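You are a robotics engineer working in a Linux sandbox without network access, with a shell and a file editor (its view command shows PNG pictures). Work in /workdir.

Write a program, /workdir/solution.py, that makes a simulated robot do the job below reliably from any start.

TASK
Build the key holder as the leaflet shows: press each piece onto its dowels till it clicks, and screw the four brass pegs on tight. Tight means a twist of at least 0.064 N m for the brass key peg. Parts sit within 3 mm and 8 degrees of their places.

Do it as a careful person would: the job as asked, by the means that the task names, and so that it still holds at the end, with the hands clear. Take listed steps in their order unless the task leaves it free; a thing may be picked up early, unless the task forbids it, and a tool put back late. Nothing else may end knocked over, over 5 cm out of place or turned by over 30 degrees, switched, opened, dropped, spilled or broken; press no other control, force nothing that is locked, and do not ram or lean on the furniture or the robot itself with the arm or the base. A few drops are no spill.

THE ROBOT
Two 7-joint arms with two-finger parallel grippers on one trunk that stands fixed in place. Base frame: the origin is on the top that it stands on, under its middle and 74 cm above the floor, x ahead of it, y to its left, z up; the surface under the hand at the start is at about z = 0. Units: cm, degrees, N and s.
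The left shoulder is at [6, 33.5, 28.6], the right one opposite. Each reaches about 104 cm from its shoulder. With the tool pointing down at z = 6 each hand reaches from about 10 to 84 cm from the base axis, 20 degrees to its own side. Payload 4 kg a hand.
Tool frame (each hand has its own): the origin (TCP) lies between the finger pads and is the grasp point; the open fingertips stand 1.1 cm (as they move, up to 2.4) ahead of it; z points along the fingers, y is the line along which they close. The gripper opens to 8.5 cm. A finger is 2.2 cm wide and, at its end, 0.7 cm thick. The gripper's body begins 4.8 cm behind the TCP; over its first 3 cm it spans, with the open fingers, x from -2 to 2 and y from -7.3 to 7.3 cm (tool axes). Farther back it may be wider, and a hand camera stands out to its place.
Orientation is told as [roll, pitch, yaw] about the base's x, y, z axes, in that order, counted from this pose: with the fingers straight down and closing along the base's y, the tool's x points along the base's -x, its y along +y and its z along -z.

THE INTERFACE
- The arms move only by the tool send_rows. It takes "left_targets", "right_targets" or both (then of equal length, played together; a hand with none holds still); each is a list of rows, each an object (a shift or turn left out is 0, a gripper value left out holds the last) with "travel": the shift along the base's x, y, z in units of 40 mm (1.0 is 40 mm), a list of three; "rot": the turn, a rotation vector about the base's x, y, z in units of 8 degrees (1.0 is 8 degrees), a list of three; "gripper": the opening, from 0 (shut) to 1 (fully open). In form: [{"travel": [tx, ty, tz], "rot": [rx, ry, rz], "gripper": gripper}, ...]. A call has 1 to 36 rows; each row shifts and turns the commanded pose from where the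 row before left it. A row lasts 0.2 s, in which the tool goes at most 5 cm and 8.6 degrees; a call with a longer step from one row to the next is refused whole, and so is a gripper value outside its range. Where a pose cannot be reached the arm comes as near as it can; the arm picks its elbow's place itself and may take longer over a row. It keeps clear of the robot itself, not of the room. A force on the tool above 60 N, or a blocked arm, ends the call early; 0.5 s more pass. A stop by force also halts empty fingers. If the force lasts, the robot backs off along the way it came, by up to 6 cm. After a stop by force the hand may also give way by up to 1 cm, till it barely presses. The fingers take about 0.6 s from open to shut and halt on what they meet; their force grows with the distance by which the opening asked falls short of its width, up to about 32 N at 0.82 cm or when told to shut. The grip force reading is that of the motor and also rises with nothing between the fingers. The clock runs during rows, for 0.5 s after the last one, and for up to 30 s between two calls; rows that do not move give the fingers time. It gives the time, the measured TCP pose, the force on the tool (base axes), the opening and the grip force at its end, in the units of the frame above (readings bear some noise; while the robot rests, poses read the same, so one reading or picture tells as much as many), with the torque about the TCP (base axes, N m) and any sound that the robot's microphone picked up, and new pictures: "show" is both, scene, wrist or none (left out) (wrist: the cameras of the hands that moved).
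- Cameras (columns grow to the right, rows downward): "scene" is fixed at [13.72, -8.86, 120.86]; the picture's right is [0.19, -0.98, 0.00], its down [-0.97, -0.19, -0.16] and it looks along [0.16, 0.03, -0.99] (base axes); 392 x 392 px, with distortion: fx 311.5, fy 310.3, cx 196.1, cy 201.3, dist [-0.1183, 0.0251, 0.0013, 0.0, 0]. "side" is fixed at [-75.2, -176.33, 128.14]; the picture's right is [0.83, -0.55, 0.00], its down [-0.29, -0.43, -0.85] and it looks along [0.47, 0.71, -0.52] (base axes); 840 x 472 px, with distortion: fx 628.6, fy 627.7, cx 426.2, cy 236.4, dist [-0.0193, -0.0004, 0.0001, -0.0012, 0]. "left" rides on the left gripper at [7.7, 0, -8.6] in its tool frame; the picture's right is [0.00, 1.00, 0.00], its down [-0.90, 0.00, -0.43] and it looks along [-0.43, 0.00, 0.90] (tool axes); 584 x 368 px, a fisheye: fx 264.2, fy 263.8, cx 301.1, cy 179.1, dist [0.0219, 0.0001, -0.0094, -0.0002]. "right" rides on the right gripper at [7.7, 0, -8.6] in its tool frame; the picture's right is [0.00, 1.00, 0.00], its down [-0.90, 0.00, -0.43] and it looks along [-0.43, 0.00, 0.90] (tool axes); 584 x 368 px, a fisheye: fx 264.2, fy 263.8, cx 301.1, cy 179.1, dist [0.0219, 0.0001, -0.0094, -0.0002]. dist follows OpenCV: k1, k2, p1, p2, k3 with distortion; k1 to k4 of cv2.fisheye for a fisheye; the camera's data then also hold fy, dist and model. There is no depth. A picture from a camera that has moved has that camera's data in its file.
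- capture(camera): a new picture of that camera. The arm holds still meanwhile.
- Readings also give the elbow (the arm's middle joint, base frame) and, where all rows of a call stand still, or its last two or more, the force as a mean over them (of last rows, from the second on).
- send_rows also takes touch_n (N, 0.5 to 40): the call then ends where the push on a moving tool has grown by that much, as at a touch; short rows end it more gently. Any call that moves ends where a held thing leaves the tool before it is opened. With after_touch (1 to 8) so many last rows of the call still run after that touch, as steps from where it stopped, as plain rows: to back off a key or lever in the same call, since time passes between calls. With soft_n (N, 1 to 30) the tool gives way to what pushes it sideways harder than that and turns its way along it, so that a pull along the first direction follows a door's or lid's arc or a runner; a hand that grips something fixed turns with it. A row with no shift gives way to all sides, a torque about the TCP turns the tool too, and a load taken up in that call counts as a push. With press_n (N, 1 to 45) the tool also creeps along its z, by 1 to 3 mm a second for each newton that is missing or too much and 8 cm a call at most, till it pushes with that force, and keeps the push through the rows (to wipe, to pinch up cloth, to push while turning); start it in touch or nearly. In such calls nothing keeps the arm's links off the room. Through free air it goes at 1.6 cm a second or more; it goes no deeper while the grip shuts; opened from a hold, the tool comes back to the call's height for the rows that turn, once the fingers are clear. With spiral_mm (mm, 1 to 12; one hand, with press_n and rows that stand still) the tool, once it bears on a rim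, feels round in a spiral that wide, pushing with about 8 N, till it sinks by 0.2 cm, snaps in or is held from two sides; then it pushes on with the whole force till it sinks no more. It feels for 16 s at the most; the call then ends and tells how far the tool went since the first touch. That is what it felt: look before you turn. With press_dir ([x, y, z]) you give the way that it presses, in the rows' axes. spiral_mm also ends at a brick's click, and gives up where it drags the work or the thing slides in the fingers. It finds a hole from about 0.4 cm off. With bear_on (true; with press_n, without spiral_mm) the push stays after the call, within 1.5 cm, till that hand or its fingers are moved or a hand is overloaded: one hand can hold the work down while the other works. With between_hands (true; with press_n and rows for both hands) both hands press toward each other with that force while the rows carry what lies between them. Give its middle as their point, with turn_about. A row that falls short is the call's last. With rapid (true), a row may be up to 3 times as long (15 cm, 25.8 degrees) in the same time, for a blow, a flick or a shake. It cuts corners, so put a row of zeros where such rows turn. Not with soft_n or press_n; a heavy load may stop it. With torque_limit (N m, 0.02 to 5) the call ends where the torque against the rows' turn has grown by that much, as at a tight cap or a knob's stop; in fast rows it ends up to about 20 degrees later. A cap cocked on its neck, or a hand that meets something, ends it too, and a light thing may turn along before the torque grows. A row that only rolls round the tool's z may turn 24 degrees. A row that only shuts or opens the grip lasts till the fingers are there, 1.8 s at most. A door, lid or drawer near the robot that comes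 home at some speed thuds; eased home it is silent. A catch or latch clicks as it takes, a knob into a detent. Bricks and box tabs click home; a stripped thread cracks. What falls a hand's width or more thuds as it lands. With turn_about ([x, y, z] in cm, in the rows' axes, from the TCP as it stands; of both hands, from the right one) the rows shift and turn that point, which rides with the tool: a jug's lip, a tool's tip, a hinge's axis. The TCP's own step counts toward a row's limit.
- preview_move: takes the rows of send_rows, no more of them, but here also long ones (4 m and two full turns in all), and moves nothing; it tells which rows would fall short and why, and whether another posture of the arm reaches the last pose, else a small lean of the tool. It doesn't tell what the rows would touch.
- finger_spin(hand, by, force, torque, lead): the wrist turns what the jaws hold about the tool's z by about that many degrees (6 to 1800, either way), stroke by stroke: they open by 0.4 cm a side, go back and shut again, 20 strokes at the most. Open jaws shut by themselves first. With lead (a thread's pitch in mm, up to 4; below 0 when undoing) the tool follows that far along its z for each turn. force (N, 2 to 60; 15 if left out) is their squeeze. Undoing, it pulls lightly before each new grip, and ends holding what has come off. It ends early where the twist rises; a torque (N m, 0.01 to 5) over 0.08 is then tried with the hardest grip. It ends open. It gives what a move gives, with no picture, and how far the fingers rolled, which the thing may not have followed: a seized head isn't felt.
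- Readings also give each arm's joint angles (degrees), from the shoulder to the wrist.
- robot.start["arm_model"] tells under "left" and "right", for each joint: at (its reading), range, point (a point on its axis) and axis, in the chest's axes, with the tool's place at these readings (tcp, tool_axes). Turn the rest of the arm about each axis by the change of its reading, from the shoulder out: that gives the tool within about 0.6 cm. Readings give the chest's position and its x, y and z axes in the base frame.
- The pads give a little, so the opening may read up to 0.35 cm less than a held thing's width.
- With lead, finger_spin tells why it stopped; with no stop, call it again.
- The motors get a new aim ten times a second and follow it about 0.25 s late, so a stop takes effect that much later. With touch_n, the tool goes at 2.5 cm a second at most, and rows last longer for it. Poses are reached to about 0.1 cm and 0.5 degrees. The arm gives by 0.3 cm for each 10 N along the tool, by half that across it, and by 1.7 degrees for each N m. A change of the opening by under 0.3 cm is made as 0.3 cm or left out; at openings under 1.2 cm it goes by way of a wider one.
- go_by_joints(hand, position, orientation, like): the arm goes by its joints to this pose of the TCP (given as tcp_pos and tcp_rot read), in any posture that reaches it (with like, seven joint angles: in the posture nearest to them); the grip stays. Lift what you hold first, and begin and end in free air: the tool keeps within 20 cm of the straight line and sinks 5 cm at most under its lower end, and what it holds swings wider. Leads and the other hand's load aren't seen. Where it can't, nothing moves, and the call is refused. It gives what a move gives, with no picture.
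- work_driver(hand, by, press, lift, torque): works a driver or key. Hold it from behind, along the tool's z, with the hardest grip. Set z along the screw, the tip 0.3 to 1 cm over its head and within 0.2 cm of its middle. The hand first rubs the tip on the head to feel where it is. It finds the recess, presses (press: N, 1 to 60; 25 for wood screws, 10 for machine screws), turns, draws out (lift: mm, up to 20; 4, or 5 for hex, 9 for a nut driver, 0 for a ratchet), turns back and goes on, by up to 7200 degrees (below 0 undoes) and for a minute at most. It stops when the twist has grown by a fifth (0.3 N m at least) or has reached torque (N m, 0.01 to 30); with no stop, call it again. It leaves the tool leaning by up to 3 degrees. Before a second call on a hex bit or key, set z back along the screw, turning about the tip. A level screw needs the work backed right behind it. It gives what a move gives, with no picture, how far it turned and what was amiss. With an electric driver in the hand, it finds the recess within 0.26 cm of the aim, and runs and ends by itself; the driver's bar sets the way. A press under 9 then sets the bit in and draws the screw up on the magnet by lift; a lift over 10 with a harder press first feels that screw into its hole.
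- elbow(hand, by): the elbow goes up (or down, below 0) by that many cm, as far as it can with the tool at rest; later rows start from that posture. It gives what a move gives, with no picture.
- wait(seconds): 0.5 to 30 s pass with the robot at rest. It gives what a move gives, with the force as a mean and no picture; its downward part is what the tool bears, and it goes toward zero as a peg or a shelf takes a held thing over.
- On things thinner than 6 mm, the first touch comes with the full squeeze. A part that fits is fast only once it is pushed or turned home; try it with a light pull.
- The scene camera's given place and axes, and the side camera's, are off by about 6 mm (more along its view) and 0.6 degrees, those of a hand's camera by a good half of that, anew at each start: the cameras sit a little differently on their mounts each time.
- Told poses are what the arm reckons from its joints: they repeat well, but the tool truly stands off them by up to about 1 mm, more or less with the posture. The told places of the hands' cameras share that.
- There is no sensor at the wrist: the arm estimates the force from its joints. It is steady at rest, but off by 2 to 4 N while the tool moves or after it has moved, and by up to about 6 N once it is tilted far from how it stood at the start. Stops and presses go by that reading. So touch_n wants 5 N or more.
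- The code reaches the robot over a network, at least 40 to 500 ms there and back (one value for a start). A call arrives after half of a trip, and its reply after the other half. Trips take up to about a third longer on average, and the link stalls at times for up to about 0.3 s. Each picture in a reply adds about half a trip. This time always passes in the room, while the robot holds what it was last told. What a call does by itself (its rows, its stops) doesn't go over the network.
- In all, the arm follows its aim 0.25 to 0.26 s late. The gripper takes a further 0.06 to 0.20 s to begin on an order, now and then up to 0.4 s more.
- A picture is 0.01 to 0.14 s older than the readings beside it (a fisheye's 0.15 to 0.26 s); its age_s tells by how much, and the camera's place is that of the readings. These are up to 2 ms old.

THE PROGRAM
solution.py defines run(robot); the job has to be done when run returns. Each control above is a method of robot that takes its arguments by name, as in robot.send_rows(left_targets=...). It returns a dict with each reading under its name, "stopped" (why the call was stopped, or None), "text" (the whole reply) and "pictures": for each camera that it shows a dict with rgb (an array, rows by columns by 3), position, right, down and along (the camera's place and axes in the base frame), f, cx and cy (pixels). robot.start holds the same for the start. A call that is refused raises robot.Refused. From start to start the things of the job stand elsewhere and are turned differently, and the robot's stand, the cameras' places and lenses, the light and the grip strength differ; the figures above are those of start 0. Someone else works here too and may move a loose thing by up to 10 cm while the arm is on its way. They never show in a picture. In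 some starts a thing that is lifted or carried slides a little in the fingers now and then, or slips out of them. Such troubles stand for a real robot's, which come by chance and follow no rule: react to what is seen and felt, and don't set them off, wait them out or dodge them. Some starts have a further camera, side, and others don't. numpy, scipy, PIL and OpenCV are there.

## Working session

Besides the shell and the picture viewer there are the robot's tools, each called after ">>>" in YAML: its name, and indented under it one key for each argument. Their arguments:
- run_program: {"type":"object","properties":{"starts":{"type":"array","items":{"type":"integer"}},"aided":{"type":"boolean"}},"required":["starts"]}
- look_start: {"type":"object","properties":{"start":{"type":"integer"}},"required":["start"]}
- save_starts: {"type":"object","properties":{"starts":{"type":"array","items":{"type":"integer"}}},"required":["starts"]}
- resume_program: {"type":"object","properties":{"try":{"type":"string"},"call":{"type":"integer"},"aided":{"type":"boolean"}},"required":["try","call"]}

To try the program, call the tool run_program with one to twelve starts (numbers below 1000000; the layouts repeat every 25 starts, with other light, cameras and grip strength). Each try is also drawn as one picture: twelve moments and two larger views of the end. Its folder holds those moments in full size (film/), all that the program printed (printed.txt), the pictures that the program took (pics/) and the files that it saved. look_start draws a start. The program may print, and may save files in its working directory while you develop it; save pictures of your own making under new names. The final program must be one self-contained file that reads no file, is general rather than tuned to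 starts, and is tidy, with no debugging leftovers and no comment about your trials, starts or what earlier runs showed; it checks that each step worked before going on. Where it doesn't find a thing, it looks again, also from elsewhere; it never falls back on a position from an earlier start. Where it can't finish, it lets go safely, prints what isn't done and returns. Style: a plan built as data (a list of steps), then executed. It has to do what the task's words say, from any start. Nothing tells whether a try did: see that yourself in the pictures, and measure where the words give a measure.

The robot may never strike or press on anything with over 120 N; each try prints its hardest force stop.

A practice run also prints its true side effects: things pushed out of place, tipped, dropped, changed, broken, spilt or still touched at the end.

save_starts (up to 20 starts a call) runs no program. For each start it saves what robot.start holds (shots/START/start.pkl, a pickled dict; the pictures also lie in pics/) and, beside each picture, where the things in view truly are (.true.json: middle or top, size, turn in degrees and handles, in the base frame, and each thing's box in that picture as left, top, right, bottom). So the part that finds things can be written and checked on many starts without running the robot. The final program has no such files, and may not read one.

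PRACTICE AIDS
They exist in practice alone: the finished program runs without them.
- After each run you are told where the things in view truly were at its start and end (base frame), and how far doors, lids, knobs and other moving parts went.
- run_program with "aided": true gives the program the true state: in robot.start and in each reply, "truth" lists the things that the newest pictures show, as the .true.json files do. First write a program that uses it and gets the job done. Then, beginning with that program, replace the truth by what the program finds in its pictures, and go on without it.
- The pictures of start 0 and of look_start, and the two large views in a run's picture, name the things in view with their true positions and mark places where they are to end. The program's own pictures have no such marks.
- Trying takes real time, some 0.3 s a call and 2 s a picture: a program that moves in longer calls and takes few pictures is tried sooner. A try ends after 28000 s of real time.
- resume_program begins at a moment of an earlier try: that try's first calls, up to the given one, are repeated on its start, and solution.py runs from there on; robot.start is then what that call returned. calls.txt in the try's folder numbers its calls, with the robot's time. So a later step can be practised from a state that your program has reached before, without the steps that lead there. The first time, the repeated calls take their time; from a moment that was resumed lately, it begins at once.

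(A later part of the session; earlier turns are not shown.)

```bash
cd /workdir; cat src/e_room.py src/ee_parts.py
```

```text
# ---------------------------------------------------------------------------------------------
# Finding the big things by their colours. A colour is a tint of View.tints and its tolerance.
# ---------------------------------------------------------------------------------------------

GREY = ((0, 0, 0), (0.45, 0.07, 0.07))
WOOD = ((0.25, 0.19, 0.36), (0.35, 0.08, 0.14))
PAPER = ((0.6, 0.04, 0.05), (0.4, 0.1, 0.12))

LEAFLET_SIZE, LEAFLET_LEAN, LEAFLET_DEPTH = (42.0, 29.7), 64.0, 20.0


def likeness(tints, colour):
    return 1 / (1 + (((tints - colour[0]) / colour[1]) ** 2).sum(axis=-1) ** 3)


def along_outline(outline, margin, count):
    """Points spread along a convex outline, this far outside of it."""
    sides = np.roll(outline, -1, axis=0) - outline
    shares = (np.arange(count) + 0.5) / count
    return np.concatenate([corner + shares[:, None] * side + margin * unit(side[::-1] * (1, -1))
                           for corner, side in zip(outline, sides)])


def raised(points, z=0.0):
    return np.c_[points, np.full(len(points), z)]


def match_colour(views, colour, inside, outside, frame, places, steps):
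    """The pose at which the inside points have the colour and the others have not, and how clearly.

    places are the x, y and turn in the frame to begin with, and steps their spacing.
    """
    maps = [np.dstack([view.free * likeness(view.tints, colour), view.free]).astype(np.float32) for view in views]
    points = np.r_[inside, outside]
    weights = np.r_[np.full(len(inside), 1 / len(inside)), np.full(len(outside), -1 / len(outside))]

    def scores(batch):
        flat = (points[:, 0] + 1j * points[:, 1]) * np.exp(1j * np.radians(batch[:, 2:])) + batch[:, :1] + 1j * batch[:, 1:2]
        world = apply(frame, np.dstack([flat.real, flat.imag, np.broadcast_to(points[:, 2], flat.shape)]))
        seen = sum(sample(image, view.project(world)) for view, image in zip(views, maps))
        return (seen[..., 0] + 0.003) / (seen[..., 1] + 0.01) @ weights

    steps = np.array(steps, float)
    for keep in (12, 6, 3, 1, 1):
        values = np.concatenate([scores(batch) for batch in np.array_split(places, len(places) // 2000 + 1)])
        best = places[np.argsort(-values)[:keep]]
        steps /= 2
        places = (best[:, None] + grid(*[[-2, -1, 0, 1, 2] if step else [0] for step in steps]) * steps).reshape(-1, 3)
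    x, y, angle = best[0]
    return frame @ shift(x, y) @ turn(z=angle), values.max()


def find_board(views, near=None):
    inside = raised(np.r_[along_outline(BOARD.outline, -0.7, 6), along_outline(BOARD.outline, -2.5, 4)], BOARD_TOP)
    outside = raised(np.r_[along_outline(BOARD.outline, 0.7, 6), along_outline(BOARD.outline, 2.5, 4)], BOARD_TOP)
    if near is None:
        return match_colour(views, WOOD, inside, outside, np.eye(4), grid(range(6, 70, 4), range(-48, 49, 4), range(0, 360, 15)), (4, 4, 15))
    return match_colour(views, WOOD, inside, outside, near, grid(range(-4, 5, 2), range(-4, 5, 2), range(-8, 9, 4)), (2, 2, 4))


def find_leaflet(views, board):
    """The pose of the middle of the leaflet's lower edge; it stands facing the board."""
    face = rectangle(*LEAFLET_SIZE, 0, LEAFLET_SIZE[1] / 2)
    inside, outside = (apply(turn(x=LEAFLET_LEAN), raised(np.r_[along_outline(face, 0.6 * side, 8), along_outline(face, 1.8 * side, 5)]))
                       for side in (-1, 1))
    return match_colour(views, PAPER, inside, outside, board, grid(range(-45, 46, 3), range(21, 52, 2), range(-24, 25, 6)), (3, 2, 6))


def find_table(views, board):
    """The lower and upper corner of the table top in the board's frame."""
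    xs, ys = np.arange(-90, 90.1, 1.0), np.arange(-60, 75.1, 1.0)
    world = apply(board, raised(grid(xs, ys)))
    votes = []
    for view in views:
        pixels = view.project(world)
        tints = sample(view.tints, pixels.reshape(len(xs), len(ys), 2))
        coloured = np.linalg.norm(tints[..., 1:], axis=2) > 0.25
        votes.append(view.shows(pixels).reshape(coloured.shape) * (likeness(tints, GREY) - coloured))
    votes = np.sign(np.round(np.sum(votes, axis=0)))

    def end(places, profile, side):
        beyond = side * places > 20
        return (places[beyond][::side])[np.cumsum(profile[beyond][::side] + 0.01).argmax()]

    low, high = np.array([-50, -20]), np.array([50, 40])
    for _ in range(2):
        across = votes[:, (ys > low[1]) & (ys < high[1])].mean(axis=1)
        along = votes[(xs > low[0]) & (xs < high[0])].mean(axis=0)
        low, high = (np.array([end(xs, across, side), end(ys, along, side)]) for side in (-1, 1))
    return low, high


# ---------------------------------------------------------------------------------------------
# Finding the parts
# ---------------------------------------------------------------------------------------------

SURE = 0.45
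FAINT = (MORTAR, SIEVE)             # their colour is nearly the table's


@dataclass(eq=False)
class Part:
    kind: Kind
    pose: np.ndarray
    score: float = 1.0
    step: Step = None               # where it has been fitted
    fallen: bool = False            # whether it may be any way up

    @property
    def corners(self):
        return apply(self.pose, self.kind.solid.corners)

    @property
    def upright(self):
        return self.pose[2, 2] > 0.9

    @property
    def settled(self):
        """The part as it would rest on the table, on the side that is most nearly down."""
        axis = np.abs(self.pose[2, :3]).argmax()
        pose = levelled(self.pose, np.eye(3)[axis] * np.sign(self.pose[2, axis]))
        return Part(self.kind, shift(z=-apply(pose, self.kind.solid.corners)[:, 2].min()) @ pose)

    @property
    def askew(self):
        """Whether it lies on something or leans against it."""
        miss = difference(self.pose, self.settled.pose)
        return abs(miss[2]) > 0.4 or np.linalg.norm(miss[3:]) > 5

    def overlaps(self, other):
        return any(b.kind.solid.contains(apply(inverse(b.pose) @ a.pose, 0.7 * a.kind.solid.skin)).any()
                   for a, b in ((self, other), (other, self)))


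def colour_of(kind, slack=1.0):
    spread = 0.07 + 0.25 * math.hypot(*kind.tint[1:])
    return kind.tint, slack * np.array([0.6, spread, spread])


def grown(mask, pixels):
    return cv2.dilate(mask.astype(np.uint8), cv2.getStructuringElement(cv2.MORPH_ELLIPSE, (2 * pixels + 1,) * 2)) > 0


def stands_out(tints):
    return (np.linalg.norm(tints[..., 1:], axis=-1) > 0.11) | (tints[..., 0] < -0.7)


def rate(view, kind, fit, mask):
    """How sure a match is: by its edges, by its colour, and by the bare table round it."""
    inside = view.silhouette(kind.solid, fit.pose)
    margin = math.ceil(0.4 * view.scale(fit.pose[:3, 3]))
    around = view.tints[grown(inside, 2 * margin + 1) & ~grown(inside, margin + 1) & mask]
    inside = view.tints[inside & view.free]
    if not len(inside) or not len(around):
        return 0.0
    runs_on = np.mean(stands_out(around) * likeness(around, colour_of(kind)))
    return fit.support * min(1.0, fit.seen / 0.8) * likeness(inside.mean(axis=0), colour_of(kind)) * (1 - runs_on)


def fit_part(view, kind, place, reach, mask):
    """The best match of a loose part within reach of a place, in any way that it can rest.

    A bar is taken to lie about along the place's x.
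    """
    scale = view.scale(place[:3, 3])
    step = min(12, 320 / (kind.solid.size.max() * scale))
    guesses = []
    for rest, period in kind.rests:
        for angle in step * np.arange(-4, 5) if kind in BARS else np.arange(0, period or 1, step):
            pose = place @ turn(z=angle) @ rest
            pixels, score = best_shift(view, [(kind.solid, pose)], math.ceil(reach * scale))
            guesses.append((score, shifted_in_picture(view, pose, pixels)))
    guesses.sort(key=lambda guess: -guess[0])
    fits = [refine(view, [(kind.solid, np.eye(4))], pose, (0.4, 0.4, 0, 0, 0, 6), windows=(3.5, 2.5, 2.0, 1.5, 1.0, 0.8))
            for score, pose in guesses[:8] if score > max(0.12, 0.7 * guesses[0][0])]
    return max((Part(kind, fit.pose, rate(view, kind, fit, mask)) for fit in fits),
               key=lambda part: part.score, default=Part(kind, place, 0.0))


def attitudes(kind, step):
    """Turns that between them bring a part into any attitude, as far as it makes a difference to its looks."""
    period = 0 if kind.round else kind.period
    tilts = [(0, 0), (180, 0)]
    for tilt in (15, 32, 60, 90, 120, 148, 165):
        count = max(1, round(period / (22.5 if tilt == 90 else 45)))
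        tilts += [(tilt, roll) for roll in np.arange(count) * period / count]
    return [turn(z=yaw) @ turn(y=tilt) @ turn(z=roll) for tilt, roll in tilts
            for yaw in np.arange(0, 360 if tilt % 180 else period or 1, step)]


def fit_fallen(view, kind, place, reach, mask):
    """The best match of a part within reach of a place, where it may be any way up and lie on something."""
    small = view.reduced(min(1.0, 5.5 / view.scale(place[:3, 3])))
    turns = attitudes(kind, 12)
    if kind in (ROOF, LEDGE):
        turns = [turn(z=yaw) @ turn(y=pitch) @ turn(x=roll) for yaw, pitch, roll in grid(range(-6, 7, 2), range(-12, 13, 3), range(0, 180, 30))]
    guesses = []
    for attitude in turns:
        pose = place @ shift(z=-apply(attitude, kind.solid.corners)[:, 2].min()) @ attitude
        pose = shifted_in_picture(small, pose, small.project(apply(place, (0, 0, 1))) - small.project(pose[:3, 3]))
        pixels, score = best_shift(small, [(kind.solid, pose)], math.ceil(reach * small.scale(place[:3, 3])))
        guesses.append((score, shifted_in_picture(small, pose, pixels)))
    bodies, parts = [(kind.solid, np.eye(4))], []
    for _, pose in sorted(guesses, key=lambda guess: -guess[0])[:24]:
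        pose = refine(small, bodies, pose, (0.6, 0.6, 0.8, 12, 12, 8), windows=(2.0, 1.5, 1.5, 1.0)).pose
        fit = refine(view, bodies, pose, (0.3, 0.3, 0.6, 6, 6, 4), windows=(3.5, 2.5, 2.0, 1.5, 1.0, 0.8))
        parts.append(Part(kind, fit.pose, rate(view, kind, fit, mask), fallen=True))
    return max(parts, key=lambda part: part.score)


def detect(view, kinds, mask):
    """The loose parts of these kinds that the picture may show within the mask."""
    smooth = cv2.GaussianBlur(view.tints, (0, 0), 1.5)
    grain = cv2.cornerMinEigenVal(np.ascontiguousarray(smooth[..., 0]), 21)
    plain = stands_out(smooth)
    found = []
    for kind in kinds:
        coloured = mask & (likeness(smooth, colour_of(kind, 1.25)) > 0.5)
        coloured &= (grain > 5e-4) & ~grown(np.linalg.norm(smooth[..., 1:], axis=2) > 0.2, 10) if kind in FAINT else plain
        for _ in range(3 if kind is PEG else 1):
            new = [part for patch in patches(coloured) for part in [fit_patch(view, kind, patch, mask)] if part and part.score > SURE]
            found += new
            for part in new:
                coloured &= ~grown(view.silhouette(kind.solid, part.pose), 3)
    return found


def choose(sightings, known=()):
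    """The surest sightings that together with the known parts make up no more than the kit."""
    chosen = list(known)
    for part in sorted(sightings, key=lambda part: -part.score - 0.008 * part.kind.solid.size.max()):
        wanted = sum(step.kind is part.kind for step in PLAN) - sum(other.kind is part.kind for other in chosen)
        if wanted > 0 and not any(part.overlaps(other) for other in chosen):
            chosen.append(part)
    return chosen


def patches(mask):
    mask = cv2.morphologyEx(mask.astype(np.uint8), cv2.MORPH_OPEN, np.ones((3, 3)))
    count, labels, stats, _ = cv2.connectedComponentsWithStats(cv2.morphologyEx(mask, cv2.MORPH_CLOSE, np.ones((7, 7))))
    return [np.argwhere(labels == label)[:, ::-1].astype(float) for label in range(1, count) if stats[label, 4] > 25]


def fit_patch(view, kind, pixels, mask):
    """The best match of a part with a patch of its colour."""
    points = view.on_level(pixels, min(kind.height, 3) * 0.7)[:, :2]
    (x, y), sides, angle = cv2.minAreaRect(points.astype(np.float32))
    size = kind.solid.size.max()
    area = len(pixels) / view.scale(np.array([x, y, 0])) ** 2
    if not 0.45 * size < max(sides) < 1.6 * size + 6 or area < (0.4 if kind in FAINT else 0.2) * size * kind.solid.size.min():
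        return None
    place = shift(x, y) @ turn(z=angle if sides[0] > sides[1] else angle + 90)
    return fit_part(view, kind, place, np.clip(1.2 + abs(max(sides) - size) / 2, 0, 4), mask)


def refit(view, part, axes):
    """The best match of a held part that may have slid or tipped between the fingers."""
    fits = []
    for tilt in (0, -6, 6, -14, 14):
        pose = nudged(part.pose, np.array([0, 0, 0, 0, tilt, 0]), axes)
        pixels, _ = best_shift(view, [(part.kind.solid, pose)], math.ceil(view.scale(pose[:3, 3])))
        fits.append(refine(view, [(part.kind.solid, np.eye(4))], shifted_in_picture(view, pose, pixels), (0.5, 0.2, 0.5, 1, 6, 2), axes,
                           windows=(4, 3, 2.5, 2, 1.5, 1, 0.8)))
    return max(fits, key=lambda fit: fit.support * fit.seen)
```

```bash
cd /workdir; cat src/f_bench.py
```

```text
# ---------------------------------------------------------------------------------------------
# The bench: what stands on it, and the ways of the hands between these things
# ---------------------------------------------------------------------------------------------

MAST = [drum(4.9, 0, 7), box((-8.5, 6.8), (-2.6, 2.6), (7, 11.5)), drum(2.6, 7, 45, -2)]


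class Bench:
    def __init__(self, robot):
        self.link = Link(robot)
        self.hands = [Hand(self.link, "left"), Hand(self.link, "right")]
        self.board = None
        self.table = None           # its lower and upper corner in the board's frame
        self.furniture = {name: Hull(corners) for name, corners in enumerate(MAST)}
        self.walls = []
        self.parts = []
        self.doubted = []           # sightings that a closer look did not bear out
        self.shunned = []           # the hands and poses of moves that went wrong

    def other(self, hand):
        return self.hands[hand is self.hands[0]]

    def look(self, hand=None):
        """A new picture of this hand's camera, or of the scene, without what the robot hides in it."""
        camera = hand.name if hand else "scene"
        view = View(self.link.call("capture", camera=camera)["pictures"][camera], hand.mount if hand else np.eye(4))
        for each in self.hands:
            for corners in each.body()[:2 if each is hand else None]:
                view.free &= ~view.hidden_by(corners, 0.3 if hand else 1.5)
        for corners in gripper_pieces(hand.width) if hand else ():
            view.free &= ~view.hidden_by(apply(hand.pose, corners), 0.07)
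        return view

    def bare_top(self, view, reach=52):
        """The mask of the table top within reach of the camera, without the furniture and the fitted parts."""
        points = view.on_level(view.pixels, 0)
        flat = apply(inverse(self.board), points)[..., :2]
        within = ((flat > self.table[0] + 1) & (flat < self.table[1] - 1)).all(axis=2)
        mask = view.free & within & (np.linalg.norm(points - view.eye, axis=2) < reach)
        for body in [*self.furniture.values(), *(part for part in self.parts if part.step)]:
            mask &= ~view.hidden_by(body.corners)
        return mask

    def loose(self, kind):
        return [part for part in self.parts if part.kind is kind and not part.step]

    def landmarks(self):
        """The board, the fitted parts and the bare pins, in the board's frame."""
        fitted = [part for part in self.parts if part.step]
        pins = [pin for step in PLAN if not any(part.step is step for part in fitted) for pin in step.pins]
        return [(BOARD, np.eye(4)), *pins, *((part.kind.solid, part.step.seat) for part in fitted)]

    def obstacles(self, hand, but=None, parked=False):
        """What this hand has to keep clear of; parked takes the other arm as out of the way."""
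        other = self.other(hand)
        arm = other.body()
        bodies = [hand.body()[0], *([arm[0], limb(8.5, other.shoulder, other.shoulder + 15 * UP)] if parked else arm)]
        bodies += [part.corners for part in self.parts if part not in (but, hand.holding)]
        return [*self.furniture.values(), *self.walls, *map(Hull, bodies)]

    def strain(self, hand, pose):
        """How awkward a pose is for the arm, or infinite if it is out of reach."""
        posture = hand.posture(pose)
        bearing, _, _, twist, *lean = hand.polar(pose)
        if posture is None or abs(twist - 180) > 168:
            return math.inf
        elbow, rolls = posture
        wrist = apply(pose, (0, 0, -hand.WRIST))
        span = math.dist(wrist, hand.shoulder)
        strain = ((rolls / (65, 80, 105)) ** 4).sum() + ((twist - 180) / 125) ** 4
        strain += np.linalg.norm(lean) / 15 + max(0, 28 - span, 1.5 * (span - 68))
        strain += max(0, -hand.side * bearing - 60) / 8 + max(0, 32 - math.dist(wrist, self.other(hand).shoulder)) / 3
        if self.table is not None:
            places = apply(inverse(self.board), [elbow, wrist, *apply(pose, [(6, 0, -10), (0, 0, -6)])])[:, :2]
            beyond = np.maximum(self.table[0] - places, places - self.table[1]).max(axis=1)
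            strain += max(0, (beyond + (9, 5, 4, 6)).max()) / 2
        return strain

    def route(self, hand, goal, width):
        """A free way to the goal: up, round the shoulder by way of as few stops as need be, and down."""
        points, hulls = hand.shape(width), self.obstacles(hand)
        at_start, at_goal = (gaps(apply(pose, points), hulls) for pose in (hand.pose, goal))
        needed = np.minimum(1.0, np.minimum(at_start, np.maximum(at_goal, 0.2)) - 0.1)
        awkward = hand.posture(hand.pose, 10) is None

        def free(place):
            pose = hand.over(hand.from_polar(*place))
            in_reach = hand.posture(pose, 10) is not None or awkward and distance(pose, hand.pose) < 12
            return in_reach and (gaps(apply(pose, points), hulls) >= needed).all()

        ends = np.array([hand.present_polar(), hand.polar(goal)])
        if (at_goal >= needed).all():
            for places in islice(hand.ways(ends, free), 3):
                poses = [hand.pose, *(hand.over(hand.from_polar(*place)) for place in places), goal]
                way = [pose for a, b in zip(poses, poses[1:]) for pose in line(a, b, 4.5, 8.4)]
                if hand.can_follow(way):
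                    return way
        return None

    def make_way(self, hand, points):
        """Takes an arm away from these points, if it is near them."""
        def nearness(pose):
            return (np.maximum(0, 30 - cdist(hand.spine(pose), points).min(axis=1)) ** 2).mean()

        now = nearness(hand.pose)
        if now > 5:
            poses = [hand.from_polar(hand.side * bearing, radius, 15, twist)
                     for bearing, radius, twist in grid(range(-45, 76, 15), (30, 45, 60), (180, 260))]
            poses = [pose for pose in self.easiest(hand, poses) if nearness(pose) < now - 4]
            for pose in sorted(poses, key=lambda pose: nearness(pose) + 2 * self.strain(hand, pose) + distance(pose, hand.pose) / 15)[:4]:
                with suppress(NoWay):
                    return self.travel(hand, pose)

    def go(self, hand, goal, opening=None):
        """Takes a hand to the goal, after the other one has made way."""
        if not self.other(hand).holding:
            places = np.linspace(hand.present_polar(), hand.polar(goal), 8)
            self.make_way(self.other(hand), np.concatenate([hand.spine(hand.from_polar(*place)) for place in places]))
        self.travel(hand, goal, opening)

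    def travel(self, hand, goal, opening=None):
        way = self.route(hand, goal, opening or hand.width)
        if way is None:
            raise NoWay(f"the {hand.name} hand finds no free way")
        stopped = hand.follow(way, opening, rest=2)["stopped"]
        if stopped or np.linalg.norm(difference(goal, hand.pose)[:3]) > 1:
            raise Setback(f"the {hand.name} hand did not get there: {stopped or 'it fell short'}")

    def easiest(self, hand, poses, room=1.5):
        """Those of the poses that the open hand can take, the easiest first."""
        hulls, points = self.obstacles(hand, parked=True), hand_shape(hand.OPEN)
        rated = sorted((self.strain(hand, pose), index) for index, pose in enumerate(poses))
        return (poses[index] for strain, index in rated
                if strain < math.inf and clearance(apply(poses[index], points), hulls) >= room)

    def look_from(self, hand, poses):
        """A picture from the easiest of these poses that the hand can get to."""
        for pose in islice(self.easiest(hand, poses), 4):
            try:
                self.go(hand, pose, hand.OPEN)
                return self.look(hand)
            except Setback as setback:
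                print(f"Looking from elsewhere: {setback}.")
        return None

    def above(self, hand, point, z, twists):
        bearing, radius = hand.polar(shift(*point) @ DOWN)[:2]
        return [hand.from_polar(bearing, np.clip(radius, 17 + 0.85 * z, 62), z, twist) for twist in twists]


def get_bearings(bench):
    """Finds the board, the table and the leaflet, and corrects the places of the hands' cameras."""
    views = []
    for bearing in (None, 0, 25):
        for hand in bench.hands if bearing is not None else ():
            start = hand.present_polar()
            near = (start[0], 35, 19, start[3], 0, 0)
            places = np.r_[hand.arc(start, near), hand.arc(near, (hand.side * bearing, *near[1:]))]
            hand.follow([hand.from_polar(*place) for place in places], hand.OPEN, rest=2)
        views += [bench.look(), *map(bench.look, bench.hands)]
        bench.board, clarity = find_board(views)
        if clarity > 0.6:
            break
    if clarity < 0.45:
        raise Impasse("the board is not to be seen")
    note_surroundings(bench, views)
    for hand in bench.hands:
        views += calibrate(bench, hand)
    bench.board = nudged(bench.board, difference(bench.hands[0].board, bench.board) / 2)
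    note_surroundings(bench, views)
    outline = np.r_[BOARD.outline, along_outline(BOARD.outline, 1.8, 5)]
    bench.furniture["board"] = Hull(apply(bench.board, np.r_[raised(outline), raised(outline, BOARD_TOP)]))


def note_surroundings(bench, views):
    """Takes note of the table top and the leaflet. There may be walls beside and behind the table."""
    (left, front), (right, back) = bench.table = find_table(views, bench.board)
    depth = (front - 80, back + 40)
    sides = [((left - 40, left - 4), depth), ((right + 4, right + 40), depth), ((left, right), (back + 4, back + 40))]
    bench.walls = [Hull(apply(bench.board, box(xs, ys, (0, 100)))) for xs, ys in sides]
    pose, clarity = find_leaflet(views, bench.board)
    if clarity > 0.25:
        width, length = LEAFLET_SIZE
        top = apply(turn(x=LEAFLET_LEAN), (0, length + 1, 0))
        section = [(-1, 0), (top[1] - 1, top[2]), (top[1] + 1, top[2]), (LEAFLET_DEPTH, 0)]
        bench.furniture["leaflet"] = Hull(apply(pose, [(x, y, z) for x in (-width / 2 - 1, width / 2 + 1) for y, z in section]))


def fit_board(bench, view, z):
    """The board's pose in a picture whose camera may be off by this height."""
    rough = find_board([view], shift(z=z) @ bench.board)[0]
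    outline = refine(view, [(BOARD, np.eye(4))], rough, (0.5, 0.5, 0.3, 0.3, 0.3, 1), windows=(5, 4, 3, 2, 1.5))
    return refine(view, bench.landmarks(), outline.pose, (0.3, 0.3, 0.3, 1, 1, 1))


def calibrate(bench, hand):
    """Finds how the hand's camera truly sits, and the board's exact pose, from three sides."""
    sights = []
    for twists, z in (((90, 70, 110), 15), ((180, 160, 200), 15), ((270, 290, 250), 15), ((135, 120), 20), ((225, 240), 20)):
        view = bench.look_from(hand, bench.above(hand, apply(bench.board, (0, 6, 0)), z, twists))
        if view:
            fit = max((fit_board(bench, view, z) for z in np.linspace(-1.8, 1.8, 5)), key=lambda fit: fit.support)
            if fit.support > 0.6:
                sights.append((view, fit))
        if len(sights) == 3:
            break
    else:
        raise Impasse(f"the {hand.name} camera does not make out the board")

    def unpack(values):
        return nudged(np.eye(4), values[:6]), nudged(bench.board, np.r_[values[6:8], 0, 0, 0, values[8]])

    def misses(values):
        mount, board = unpack(values)
        return np.concatenate([values[:6] / 0.5, *(
            np.linalg.solve(np.linalg.cholesky(fit.spread + 0.03 ** 2 * np.eye(6)),
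                            difference(view.told @ mount @ inverse(view.pose) @ fit.pose, board)) for view, fit in sights)])

    hand.mount, hand.board = unpack(least_squares(misses, np.zeros(9)).x)
    bench.board = hand.board
    for view, _ in sights:
        view.pose = view.told @ hand.mount
    return [view for view, _ in sights]


def sweep(bench, around=None):
    """Pictures of the table top, one after the other, till all of it has been seen."""
    cells = apply(bench.board, raised(grid(*(np.arange(low + 4, high - 3, 4.0) for low, high in zip(*bench.table))), 1.0))
    hulls = [*bench.furniture.values(), *(Hull(hand.body()[0]) for hand in bench.hands)]
    cells = cells[[clearance(cell[None], hulls) > 0.5 for cell in cells]]
    worth = np.ones(len(cells)) if around is None else 1 / (0.05 + (np.linalg.norm(cells - around, axis=1) / 25) ** 2)
    stations = []
    for hand in bench.hands:
        poses = [hand.from_polar(hand.side * bearing, radius, min(24, radius - 14), twist)
                 for bearing, radius, twist in grid(range(-90, 91, 15), (30, 38, 48, 58), (90, 180, 270))]
        for pose in bench.easiest(hand, poses, 2.0):
            x, y, z = (apply(inverse(pose), cells) - CAMERA).T
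            if bench.strain(hand, pose) < 2:
                stations.append((hand, pose, (x > -0.55 * z) & (x < 0.17 * z) & (np.abs(y) < 0.85 * z)))
    last = None
    while stations:
        gains = [worth[shown].sum() * (1.5 if hand is last else 1) for hand, _, shown in stations]
        last, pose, shown = stations.pop(int(np.argmax(gains)))
        if np.count_nonzero(worth[shown]) < 4:
            return
        view = bench.look_from(last, [pose])
        if view:
            worth[view.shows(view.project(cells), bench.bare_top(view, 47))] = 0
            yield view


def survey(bench):
    """Finds the parts, and takes note of whatever else stands on the table."""
    views = [(view, bench.bare_top(view)) for view in sweep(bench)]
    kinds = list(dict.fromkeys(step.kind for step in PLAN))
    bench.parts = choose([part for view, mask in views for part in detect(view, kinds, mask)])
    for view, mask in views:
        for part in bench.parts:
            mask &= ~view.hidden_by(part.corners, 0.7)
        for patch in patches(mask & (np.linalg.norm(view.tints[..., 1:], axis=2) > 0.5)):
            (x, y), sides, _ = cv2.minAreaRect(view.on_level(patch, 4)[:, :2].astype(np.float32))
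            if min(sides) > 4.5:
                bench.furniture[round(x / 8), round(y / 8)] = Hull(drum(5.5, 0, 10, x, y))


def search(bench, kind):
    """Looks for a missing part, beginning where it was last thought to be."""
    sightings, known = [], len(bench.parts)
    around = next((part.pose[:3, 3] for part in reversed(bench.doubted) if part.kind is kind), None)
    for view in sweep(bench, around):
        for part in detect(view, [kind], bench.bare_top(view)):
            part.score *= 0.75 ** sum(kind is other.kind and distance(part.pose, other.pose) < 2 for other in bench.doubted)
            sightings.append(part)
        if any(part.score > 0.6 for part in choose(sightings, bench.parts)[known:]):
            break
    bench.parts = choose(sightings, bench.parts)
    if len(bench.parts) == known:
        raise Impasse(f"the {kind.name} is not to be seen")
```

```bash
cd /workdir; cat src/g_plan.py src/h_take.py
```

```text
# ---------------------------------------------------------------------------------------------
# Choosing a grip, and where to take a part with it
# ---------------------------------------------------------------------------------------------

SLACK = 0.6                         # by how much the fingers open to let go among neighbours
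LEANS = (0, 12, -12, 22, -22, 32, -32, 42, 52)


@dataclass(eq=False)
class Move:
    """One hand takes a part as it rests, and brings it to the target."""
    hand: Hand
    grip: np.ndarray                # the tool's pose in the part's frame
    width: float
    opening: float
    cost: float
    aim: str = None                 # "fit", "set down" or "hand over"
    target: np.ndarray = None
    swing: int = 0                  # how far the hand can turn clockwise at the target


def pinch(part, centre, yaw, lean, low):
    """The tool's pose and opening for a grip round this point, with the fingertips at the height low.

    A lean above zero tips the hand away from its camera.
    """
    frame = shift(*centre) @ turn(z=yaw)
    outline = apply(inverse(frame) @ part.pose, part.kind.solid.edges[:, :3])
    across = outline[(np.abs(outline[:, 0]) < 1.15) & (outline[:, 2] > low - centre[2]), 1]
    width = np.ptp(across)
    sine, cosine, rise = abs(math.sin(math.radians(lean))), math.cos(math.radians(lean)), max(0.3, centre[2] - low)
    wide = min(rise * cosine / max(sine, 1e-6), (2.2 - rise * sine) / cosine)
    side = -1 if lean < 0 else 1
    corner = shift(side * (wide - rise * sine / cosine) / 2, (across.min() + across.max()) / 2, low - centre[2])
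    return frame @ corner @ DOWN @ turn(y=lean) @ shift(1.1 * side, 0, -fingertip(width)), width


def holds(part, spare):
    """The middle, the yaw and the drawback of each way to hold a part; spare ones don't serve to fit it."""
    kind, pose, size = part.kind, part.pose, part.kind.solid.size
    flat = abs(pose[2, 2]) > 0.5
    if kind is PEG and not flat:
        return [(apply(pose, (0, 0, 0.85)), heading(pose[:3, 2]), 0)]
    ways = [(apply(pose, (x, y, 0)), heading(pose[:3, 0]) + angle, 0.3 * abs(x)) for x, y, angle in kind.holds if flat]
    if spare and not (flat and kind.round):
        for along, across in permutations(np.argsort(np.abs(pose[2, :3]))[:2]):
            reach = min(3.1, size[along] / 2 - 1.1)
            ways += [(pose[:3, 3] + offset * pose[:3, along], heading(pose[:3, along]), 1.2 * flat + 0.2 * abs(offset))
                     for offset in ((0, -reach, reach) if reach > 1.5 else (0,)) if size[across] < 7]
    return ways


def grips(part, leans, lows=None, spare=True):
    """Ways to grip a part: the tool's pose in its frame, the width and the drawback."""
    rest = part.settled if part.askew else part
    if lows is None:
        lows = max(0.25, rest.pose[2, 3] - 0.9) + np.array((0, 0.3, 0.6) if part.askew else (0,))
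    for (centre, yaw, drawback), flip, lean, low in product(holds(rest, spare), (0, 180), leans, lows):
        pose, width = pinch(rest, centre, yaw + flip, lean, low)
        bite = rest.corners[:, 2].max() - low
        unseen = max(0, apply(inverse(pose), rest.corners)[:, 0].max() - CAMERA[0] - 1.5)
        yield inverse(rest.pose) @ pose, width, drawback + unseen + 3 * max(0, 1.2 - bite) + 0.3 * abs(bite - 1.5)


def tipped(part, grip):
    """The part as it rests after a quarter turn about the line of the fingers."""
    return Part(part.kind, turn(*90 * (part.pose @ grip)[:3, 1]) @ part.pose).settled


def tipping_grips(part):
    """Grips that tip a part toward upright, with the fingers clear of the table before and after."""
    for grip, width, drawback in grips(part, (-20, -26, -32)):
        after = tipped(part, grip).pose
        if after[2, 2] > part.pose[2, 2] + 0.7 and after[2, 3] < 2.5:
            lowest = apply(after @ grip, (-1.1, 0, fingertip(width)))[2], apply(after @ grip, (1.1, 0, fingertip(width)))[2]
            yield inverse(after) @ shift(z=max(0, 0.3 - min(lowest))) @ after @ grip, width, drawback


def taking_over(kind, grip):
    """The other hand's grip on a long part, toward its other end and a quarter turn farther round, and its width."""
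    along, across, toward = np.round(grip[:3, :3].T)
    outward, inward = -along * np.sign(along @ grip[:3, 3]), across * (-1 if across[2] > 0 else 1)
    depth, width = np.abs([inward, toward]) @ kind.solid.size
    other = shift(*2.3 * outward + (min(2.0, depth - 0.3) - depth / 2 - fingertip(width)) * inward)
    other[:3, :3] = np.c_[outward, np.cross(inward, outward), inward]
    return other, width


class Planner:
    """Finds the next move for a part on the way to its place."""

    def __init__(self, bench, part, step):
        self.bench, self.part, self.step = bench, part, step
        pins = [Hull(apply(bench.board @ pose, pin.corners)) for each in PLAN for pin, pose in each.pins]
        self.hulls = {hand: bench.obstacles(hand, part, parked=True) + pins for hand in bench.hands}
        self.known = {}

    def cost(self, hand, pose, opening, room, extra=()):
        """How awkward and how tight it is to come down to a pose; infinite without this much room."""
        key = (hand, opening, room, len(extra), np.round(pose, 2).tobytes())
            cost = self.bench.strain(hand, pose)
            if cost < math.inf:
                cost = max(cost, self.bench.strain(hand, shift(z=CRUISE) @ pose) - 1)
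                points = apply(pose, hand_shape(opening))
                gap = clearance(points, self.hulls[hand])
                free = gap >= room and points[:, 2].min() > 0.15 and clearance(points, extra) > 0.1
                free = free and all(clearance(points + (0, 0, z), self.hulls[hand]) >= room for z in (3, CRUISE))
                cost += 3 * sum(other is hand and alike(pose, shunned) for other, shunned in self.bench.shunned)
                cost = cost + max(0, 2 - gap / (2 * room)) if free else math.inf
            self.known[key] = cost

    def picks(self, part, ways):
        """The ways to take a part with these grips, the best first. A hand that is there already is preferred."""
        moves, itself = [], [Hull(part.corners)]
        for (grip, width, drawback), hand in product(ways, self.bench.hands):
            pose = part.pose @ grip
            cost, margin = min((self.cost(hand, pose, width + margin, 0.3, itself) + 2.2 - margin, margin) for margin in (2.2, 1.1))
            if cost < math.inf:
                moves.append(Move(hand, grip, width, width + margin, cost + drawback - 2 * (part is self.part and alike(pose, hand.pose))))
        return sorted(moves, key=lambda move: move.cost)

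    def fittings(self, part):
        """Moves that take a standing part straight to its place.

        The hand needs room to swing there: to screw a peg on, or to try the window the other way round.
        """
        kind, pitch = part.kind, part.kind.period or 15
        lows = [1.9] if kind is PEG else np.arange(max(0.35, kind.height - 2.25), kind.height - 0.6, 0.3)
        seats = [self.bench.board @ self.step.seat @ turn(z=-angle) for angle in range(0, 360, pitch)]
        moves = []
        for move in self.picks(part, grips(part, [0], lows, spare=False)):
            costs = [self.cost(move.hand, seat @ move.grip, move.width + SLACK + 0.4 * (kind is PEG), 0.12) for seat in seats]
            for swing, drawback in {WINDOW: [(90, 0)], PEG: [(120, 0), (60, 2), (30, 4)]}.get(kind, [(0, 0)]):
                worst = np.max([np.roll(costs, -count) for count in range(swing // pitch + 1)], axis=0)
                if worst.min() < math.inf:
                    moves.append(replace(move, aim="fit", cost=move.cost + worst.min() + drawback, target=seats[worst.argmin()], swing=swing))
        return sorted(moves, key=lambda move: move.cost)

    @cached_property
    def spots(self):
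        """Free places on the table from which the part can be fitted, each with its drawback."""
        bench, seat = self.bench, self.bench.board @ self.step.seat
        cells = apply(bench.board, raised(grid(*(np.arange(low + 10, high - 9, 3.0) for low, high in zip(*bench.table))), 0.6))
        fitters = [hand for hand in bench.hands if 25.5 < hand.polar(seat)[1] < 71]
        spots = []
        for cell in cells:
            stretch = min(abs(math.dist(cell[:2], hand.shoulder[:2]) - 44) for hand in fitters or bench.hands)
            gap = clearance(cell[None], self.hulls[bench.hands[0]], 9.0)
            if stretch < 20 and gap > 3.5:
                cramped = 0.15 * max(0, stretch - 8) + 0.4 * (9 - gap) + 0.25 * max(0, 16 - cell[0])
                spots.append((0.03 * math.dist(cell, self.part.pose[:3, 3]) + cramped, cell[:2]))
        spread = []
        for cost, spot in sorted(spots, key=lambda entry: entry[0]):
            if all(math.dist(spot, other) > 7 for _, other in spread):
                spread.append((cost, spot))
        return spread[:24]

    def settings(self, move, rest):
        """Ways to set the gripped part down so that it rests like this one, the best first."""
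        level = shift(*-rest.pose[:2, 3]) @ rest.pose
        options = [(drawback, shift(*spot) @ turn(z=yaw) @ level) for drawback, spot in self.spots for yaw in range(0, 360, 30)]
        rated = [(drawback + self.bench.strain(move.hand, target @ move.grip), drawback, target) for drawback, target in options]
        for strain, drawback, target in sorted(rated, key=lambda entry: entry[0]):
            if strain < math.inf and clearance(apply(target, rest.kind.solid.edges[:, :3]), self.hulls[move.hand], 3.0) > 2.2:
                cost = self.cost(move.hand, target @ move.grip, move.width + 1.6, 0.5)
                if cost < math.inf:
                    yield replace(move, aim="set down", cost=move.cost + drawback + cost, target=target)

    def showings(self, giver, grip):
        """The poses in which a long part can be held out to the other hand, the best first."""
        kind, taker = self.part.kind, self.bench.other(giver)
        other, width = taking_over(kind, grip)
        slant = levelled(np.eye(4), -unit(grip[:3, 2] + other[:3, 2]))
        poses = [shift(x, y, 10.5) @ turn(z=yaw) @ slant for x, y, yaw in grid(range(20, 51, 6), range(-20, 21, 10), range(0, 360, 20))]
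        rated = [(self.bench.strain(giver, pose @ grip) + self.bench.strain(taker, pose @ other), pose) for pose in poses]
        for strain, pose in sorted(rated, key=lambda entry: entry[0]):
            if strain < math.inf and clearance(apply(pose, kind.solid.edges[:, :3]), self.hulls[giver]) >= 2:
                stances = [(hand, pose @ hold @ shift(z=z)) for hand, hold in ((giver, grip), (taker, other)) for z in (0, -5)]
                if all(self.bench.strain(hand, stance) < math.inf and
                       clearance(apply(stance, hand_shape(width + 3)), self.hulls[hand]) >= 2 for hand, stance in stances):
                    yield pose

    def raisings(self, part):
        """Moves that bring a part a quarter turn nearer to upright; long ones go from hand to hand for that."""
        if part.kind.solid.size.max() > 8 and part.pose[2, 3] < 3:
            for move in self.picks(part, grips(part, [0])):
                if move.grip[:3, 3] @ move.grip[:3, 0] > 3 and all(
                        next(self.showings(move.hand, turn(y=angle) @ move.grip), None) is not None for angle in (0, 180)):
                    yield replace(move, aim="hand over")
        else:
            for move in self.picks(part, tipping_grips(part)):
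                settings = islice(self.settings(move, tipped(part, move.grip)), 12)
                yield from islice((each for each in settings if next(self.advances(Part(part.kind, each.target)), None)), 2)

    def advances(self, part):
        return iter(() if part.askew else self.fittings(part) if part.upright else self.raisings(part))

    def moves(self):
        """The possible next moves, the best first: on toward the place, or else to where that is easier."""
        part = self.part
        direct = list(islice(self.advances(part), 4))
        bearable = 5.5 if part.upright else 13
        yield from (move for move in direct if move.cost < bearable)
        awkward = [(move.cost, move) for move in direct if move.cost >= bearable]
        rest = part.settled if part.askew else part
        shifts = [shifting for move in self.picks(part, grips(part, LEANS))[:5] for shifting in islice(self.settings(move, rest), 8)]
        for shifting in sorted(shifts, key=lambda move: move.cost):
            following = next(self.advances(Part(part.kind, shifting.target)), None)
            if following and following.cost + 2 < min((move.cost for move in direct), default=math.inf):
                if following.cost < bearable:
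                    yield shifting
                else:
                    awkward.append((following.cost + 2 + shifting.cost / 4, shifting))
        yield from (move for _, move in sorted(awkward, key=lambda entry: entry[0]))


# ---------------------------------------------------------------------------------------------
# Taking a part, setting it down and handing it over
# ---------------------------------------------------------------------------------------------

def mesh_angle(view, pose):
    """By how much the sieve's wires are turned from the pose's axes."""
    points = grid(*[np.linspace(-1.3, 1.3, 45)] * 2)
    lightness = sample(view.tints[..., 0], view.project(apply(pose, raised(points, SIEVE.height / 2)))[None])[0]
    window = np.maximum(0, 1 - (points ** 2).sum(axis=1) / 1.3 ** 2)
    ripple = window * (lightness - np.average(lightness, weights=window))
    waves = circle(2 * math.pi / MESH_PITCH, corners=360)[:180]
    power = np.abs(np.exp(1j * waves @ points.T) @ ripple) ** 2
    return wrap((power[:90] + power[90:]).argmax(), 90)


def sight(bench, hand, part):
    """Takes a close look at a loose part. One that has gone from its place is sought round about."""
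    view = bench.look(hand)
    mask = bench.bare_top(view)
    seen = fit_part(view, part.kind, shift(*part.pose[:2, 3]) @ turn(z=heading(part.pose[:3, 0])), 1.5, mask)
    if seen.score > SURE:
        part.pose = spun(seen.pose, mesh_angle(view, seen.pose)) if part.kind is SIEVE else seen.pose
        return True
    print(f"The {part.kind.name} is not where it was.")
    bench.parts.remove(part)
    bench.doubted.append(part)
    bench.parts = choose(detect(view, [part.kind], mask), bench.parts)
    return False


def approach(bench, step):
    """Brings a hand over a part for this step; gives the part, and a move that a close look bears out."""
    seen = None
    for _ in range(8):
        if not bench.loose(step.kind):
            search(bench, step.kind)
        parts = sorted(bench.loose(step.kind), key=lambda part: (
            part is not seen, not part.upright, distance(part.pose, bench.board @ step.seat)))
        for part, move in ((part, move) for part in parts for move in islice(Planner(bench, part, step).moves(), 8)):
            lookout = move.hand.over(part.pose @ move.grip)
            if part is seen and alike(lookout, move.hand.pose):
                return part, move
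            with suppress(NoWay):
                bench.go(move.hand, lookout, move.opening)
                break
            bench.shunned.append((move.hand, lookout))
        else:
            raise Setback(f"no hand can get at the {step.kind.name}")
        seen = part if sight(bench, move.hand, part) else None
    raise Setback(f"the {step.kind.name} is not to be made out")


def close_on(hand, part, grip, width):
    """Shuts the fingers, which centre the part between them and square it."""
    pose = part.pose
    hand.grip(0)
    if not -0.4 < hand.width - width < 0.3:
        hand.release(max(1.0, width + 1 - hand.width))
        raise Setback(f"the fingers did not get the {part.kind.name} as meant")
    hand.holding = part
    hand.held = nudged(inverse(grip), difference(inverse(hand.pose) @ pose, inverse(grip)) * (1, 0, 1, 0, 1, 0))


def take(part, move):
    hand, pose = move.hand, part.pose @ move.grip
    hand.move(hand.over(pose), opening=move.opening, rest=3)
    if hand.move(pose, 1.0, touch_n=8)["stopped"]:
        raise Setback(f"the fingers met something by the {part.kind.name}")
    hand.settle(pose, 0.08, 0.6)
    close_on(hand, part, move.grip, move.width)


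def set_down(bench, hand, target):
    part, pose = hand.holding, target @ inverse(hand.held)
    bench.go(hand, hand.over(pose))
    if hand.move(shift(z=0.9) @ pose, 1.0, touch_n=8)["stopped"]:
        raise Setback(f"something is in the way of the {part.kind.name}")
    if not hand.move(shift(z=-0.8) @ pose, 0.15, touch_n=5)["stopped"]:
        raise Setback(f"the {part.kind.name} did not meet the table")
    hand.release(1.6)
    part.pose = target
    hand.rise()


def put_away(bench, hand, step):
    """Sets the held part down on a free spot, on the side that is farthest from the hand."""
    part = hand.holding
    rest = Part(part.kind, DOWN @ hand.held).settled
    for move in islice(Planner(bench, part, step).settings(Move(hand, inverse(hand.held), hand.width, 0, 0), rest), 6):
        with suppress(NoWay):
            bench.shunned.append((hand, move.target @ move.grip))
            return set_down(bench, hand, move.target)
    raise Setback(f"there is no room to set the {part.kind.name} down")


def upside_down(view, part):
    """Whether the picture shows holes in the face taken for the part's top, or none in its underside."""
    facing = unit(apply(inverse(part.pose), view.eye))[2]

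    def lightness(points):
        pixels = view.project(apply(part.pose, raised(points, math.copysign(part.kind.height / 2, facing))))
        return np.median(sample(view.tints[..., 0], pixels)) if view.shows(pixels).all() else math.nan

    darker = [lightness(circle(0.12, *hole, 8)) - lightness(circle(0.55, *hole, 12)) for hole in part.kind.holes]
    return abs(facing) > 0.5 and any(by < -0.22 for by in darker) == (facing > 0)


def hand_over(bench, part, step, giver):
    """The other hand takes a long part a quarter turn farther round, and sets it down."""
    taker = bench.other(giver)
    for _ in range(2):
        grip, width = taking_over(part.kind, inverse(giver.held))
        for pose in islice(Planner(bench, part, step).showings(giver, inverse(giver.held)), 6):
            with suppress(NoWay):
                bench.go(giver, pose @ inverse(giver.held))
                bench.travel(taker, part.pose @ grip @ shift(z=-5), width + 3)
                break
        else:
            raise Setback("the hands cannot meet")
        view = bench.look(taker)
        fit = refit(view, part, giver.pose[:3, :3])
        if fit.support > 0.4:
            part.pose = fit.pose
        if not upside_down(view, part):
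            break
        giver.held = giver.held @ turn(y=180)
    else:
        raise Setback(f"the {part.kind.name} shows holes on both sides")
    pose = part.pose @ grip
    taker.move(pose @ shift(z=-4))
    if taker.move(pose, 1.0, touch_n=8)["stopped"]:
        taker.move(pose @ shift(z=-5))
        raise Setback(f"the fingers met the {part.kind.name} too early")
    taker.settle(pose, 0.08, 0.6)
    close_on(taker, part, grip, width)
    giver.release(2.0)
    giver.move(giver.pose @ shift(z=-5), 1.5)
    part.pose = taker.pose @ taker.held
    put_away(bench, taker, step)
```

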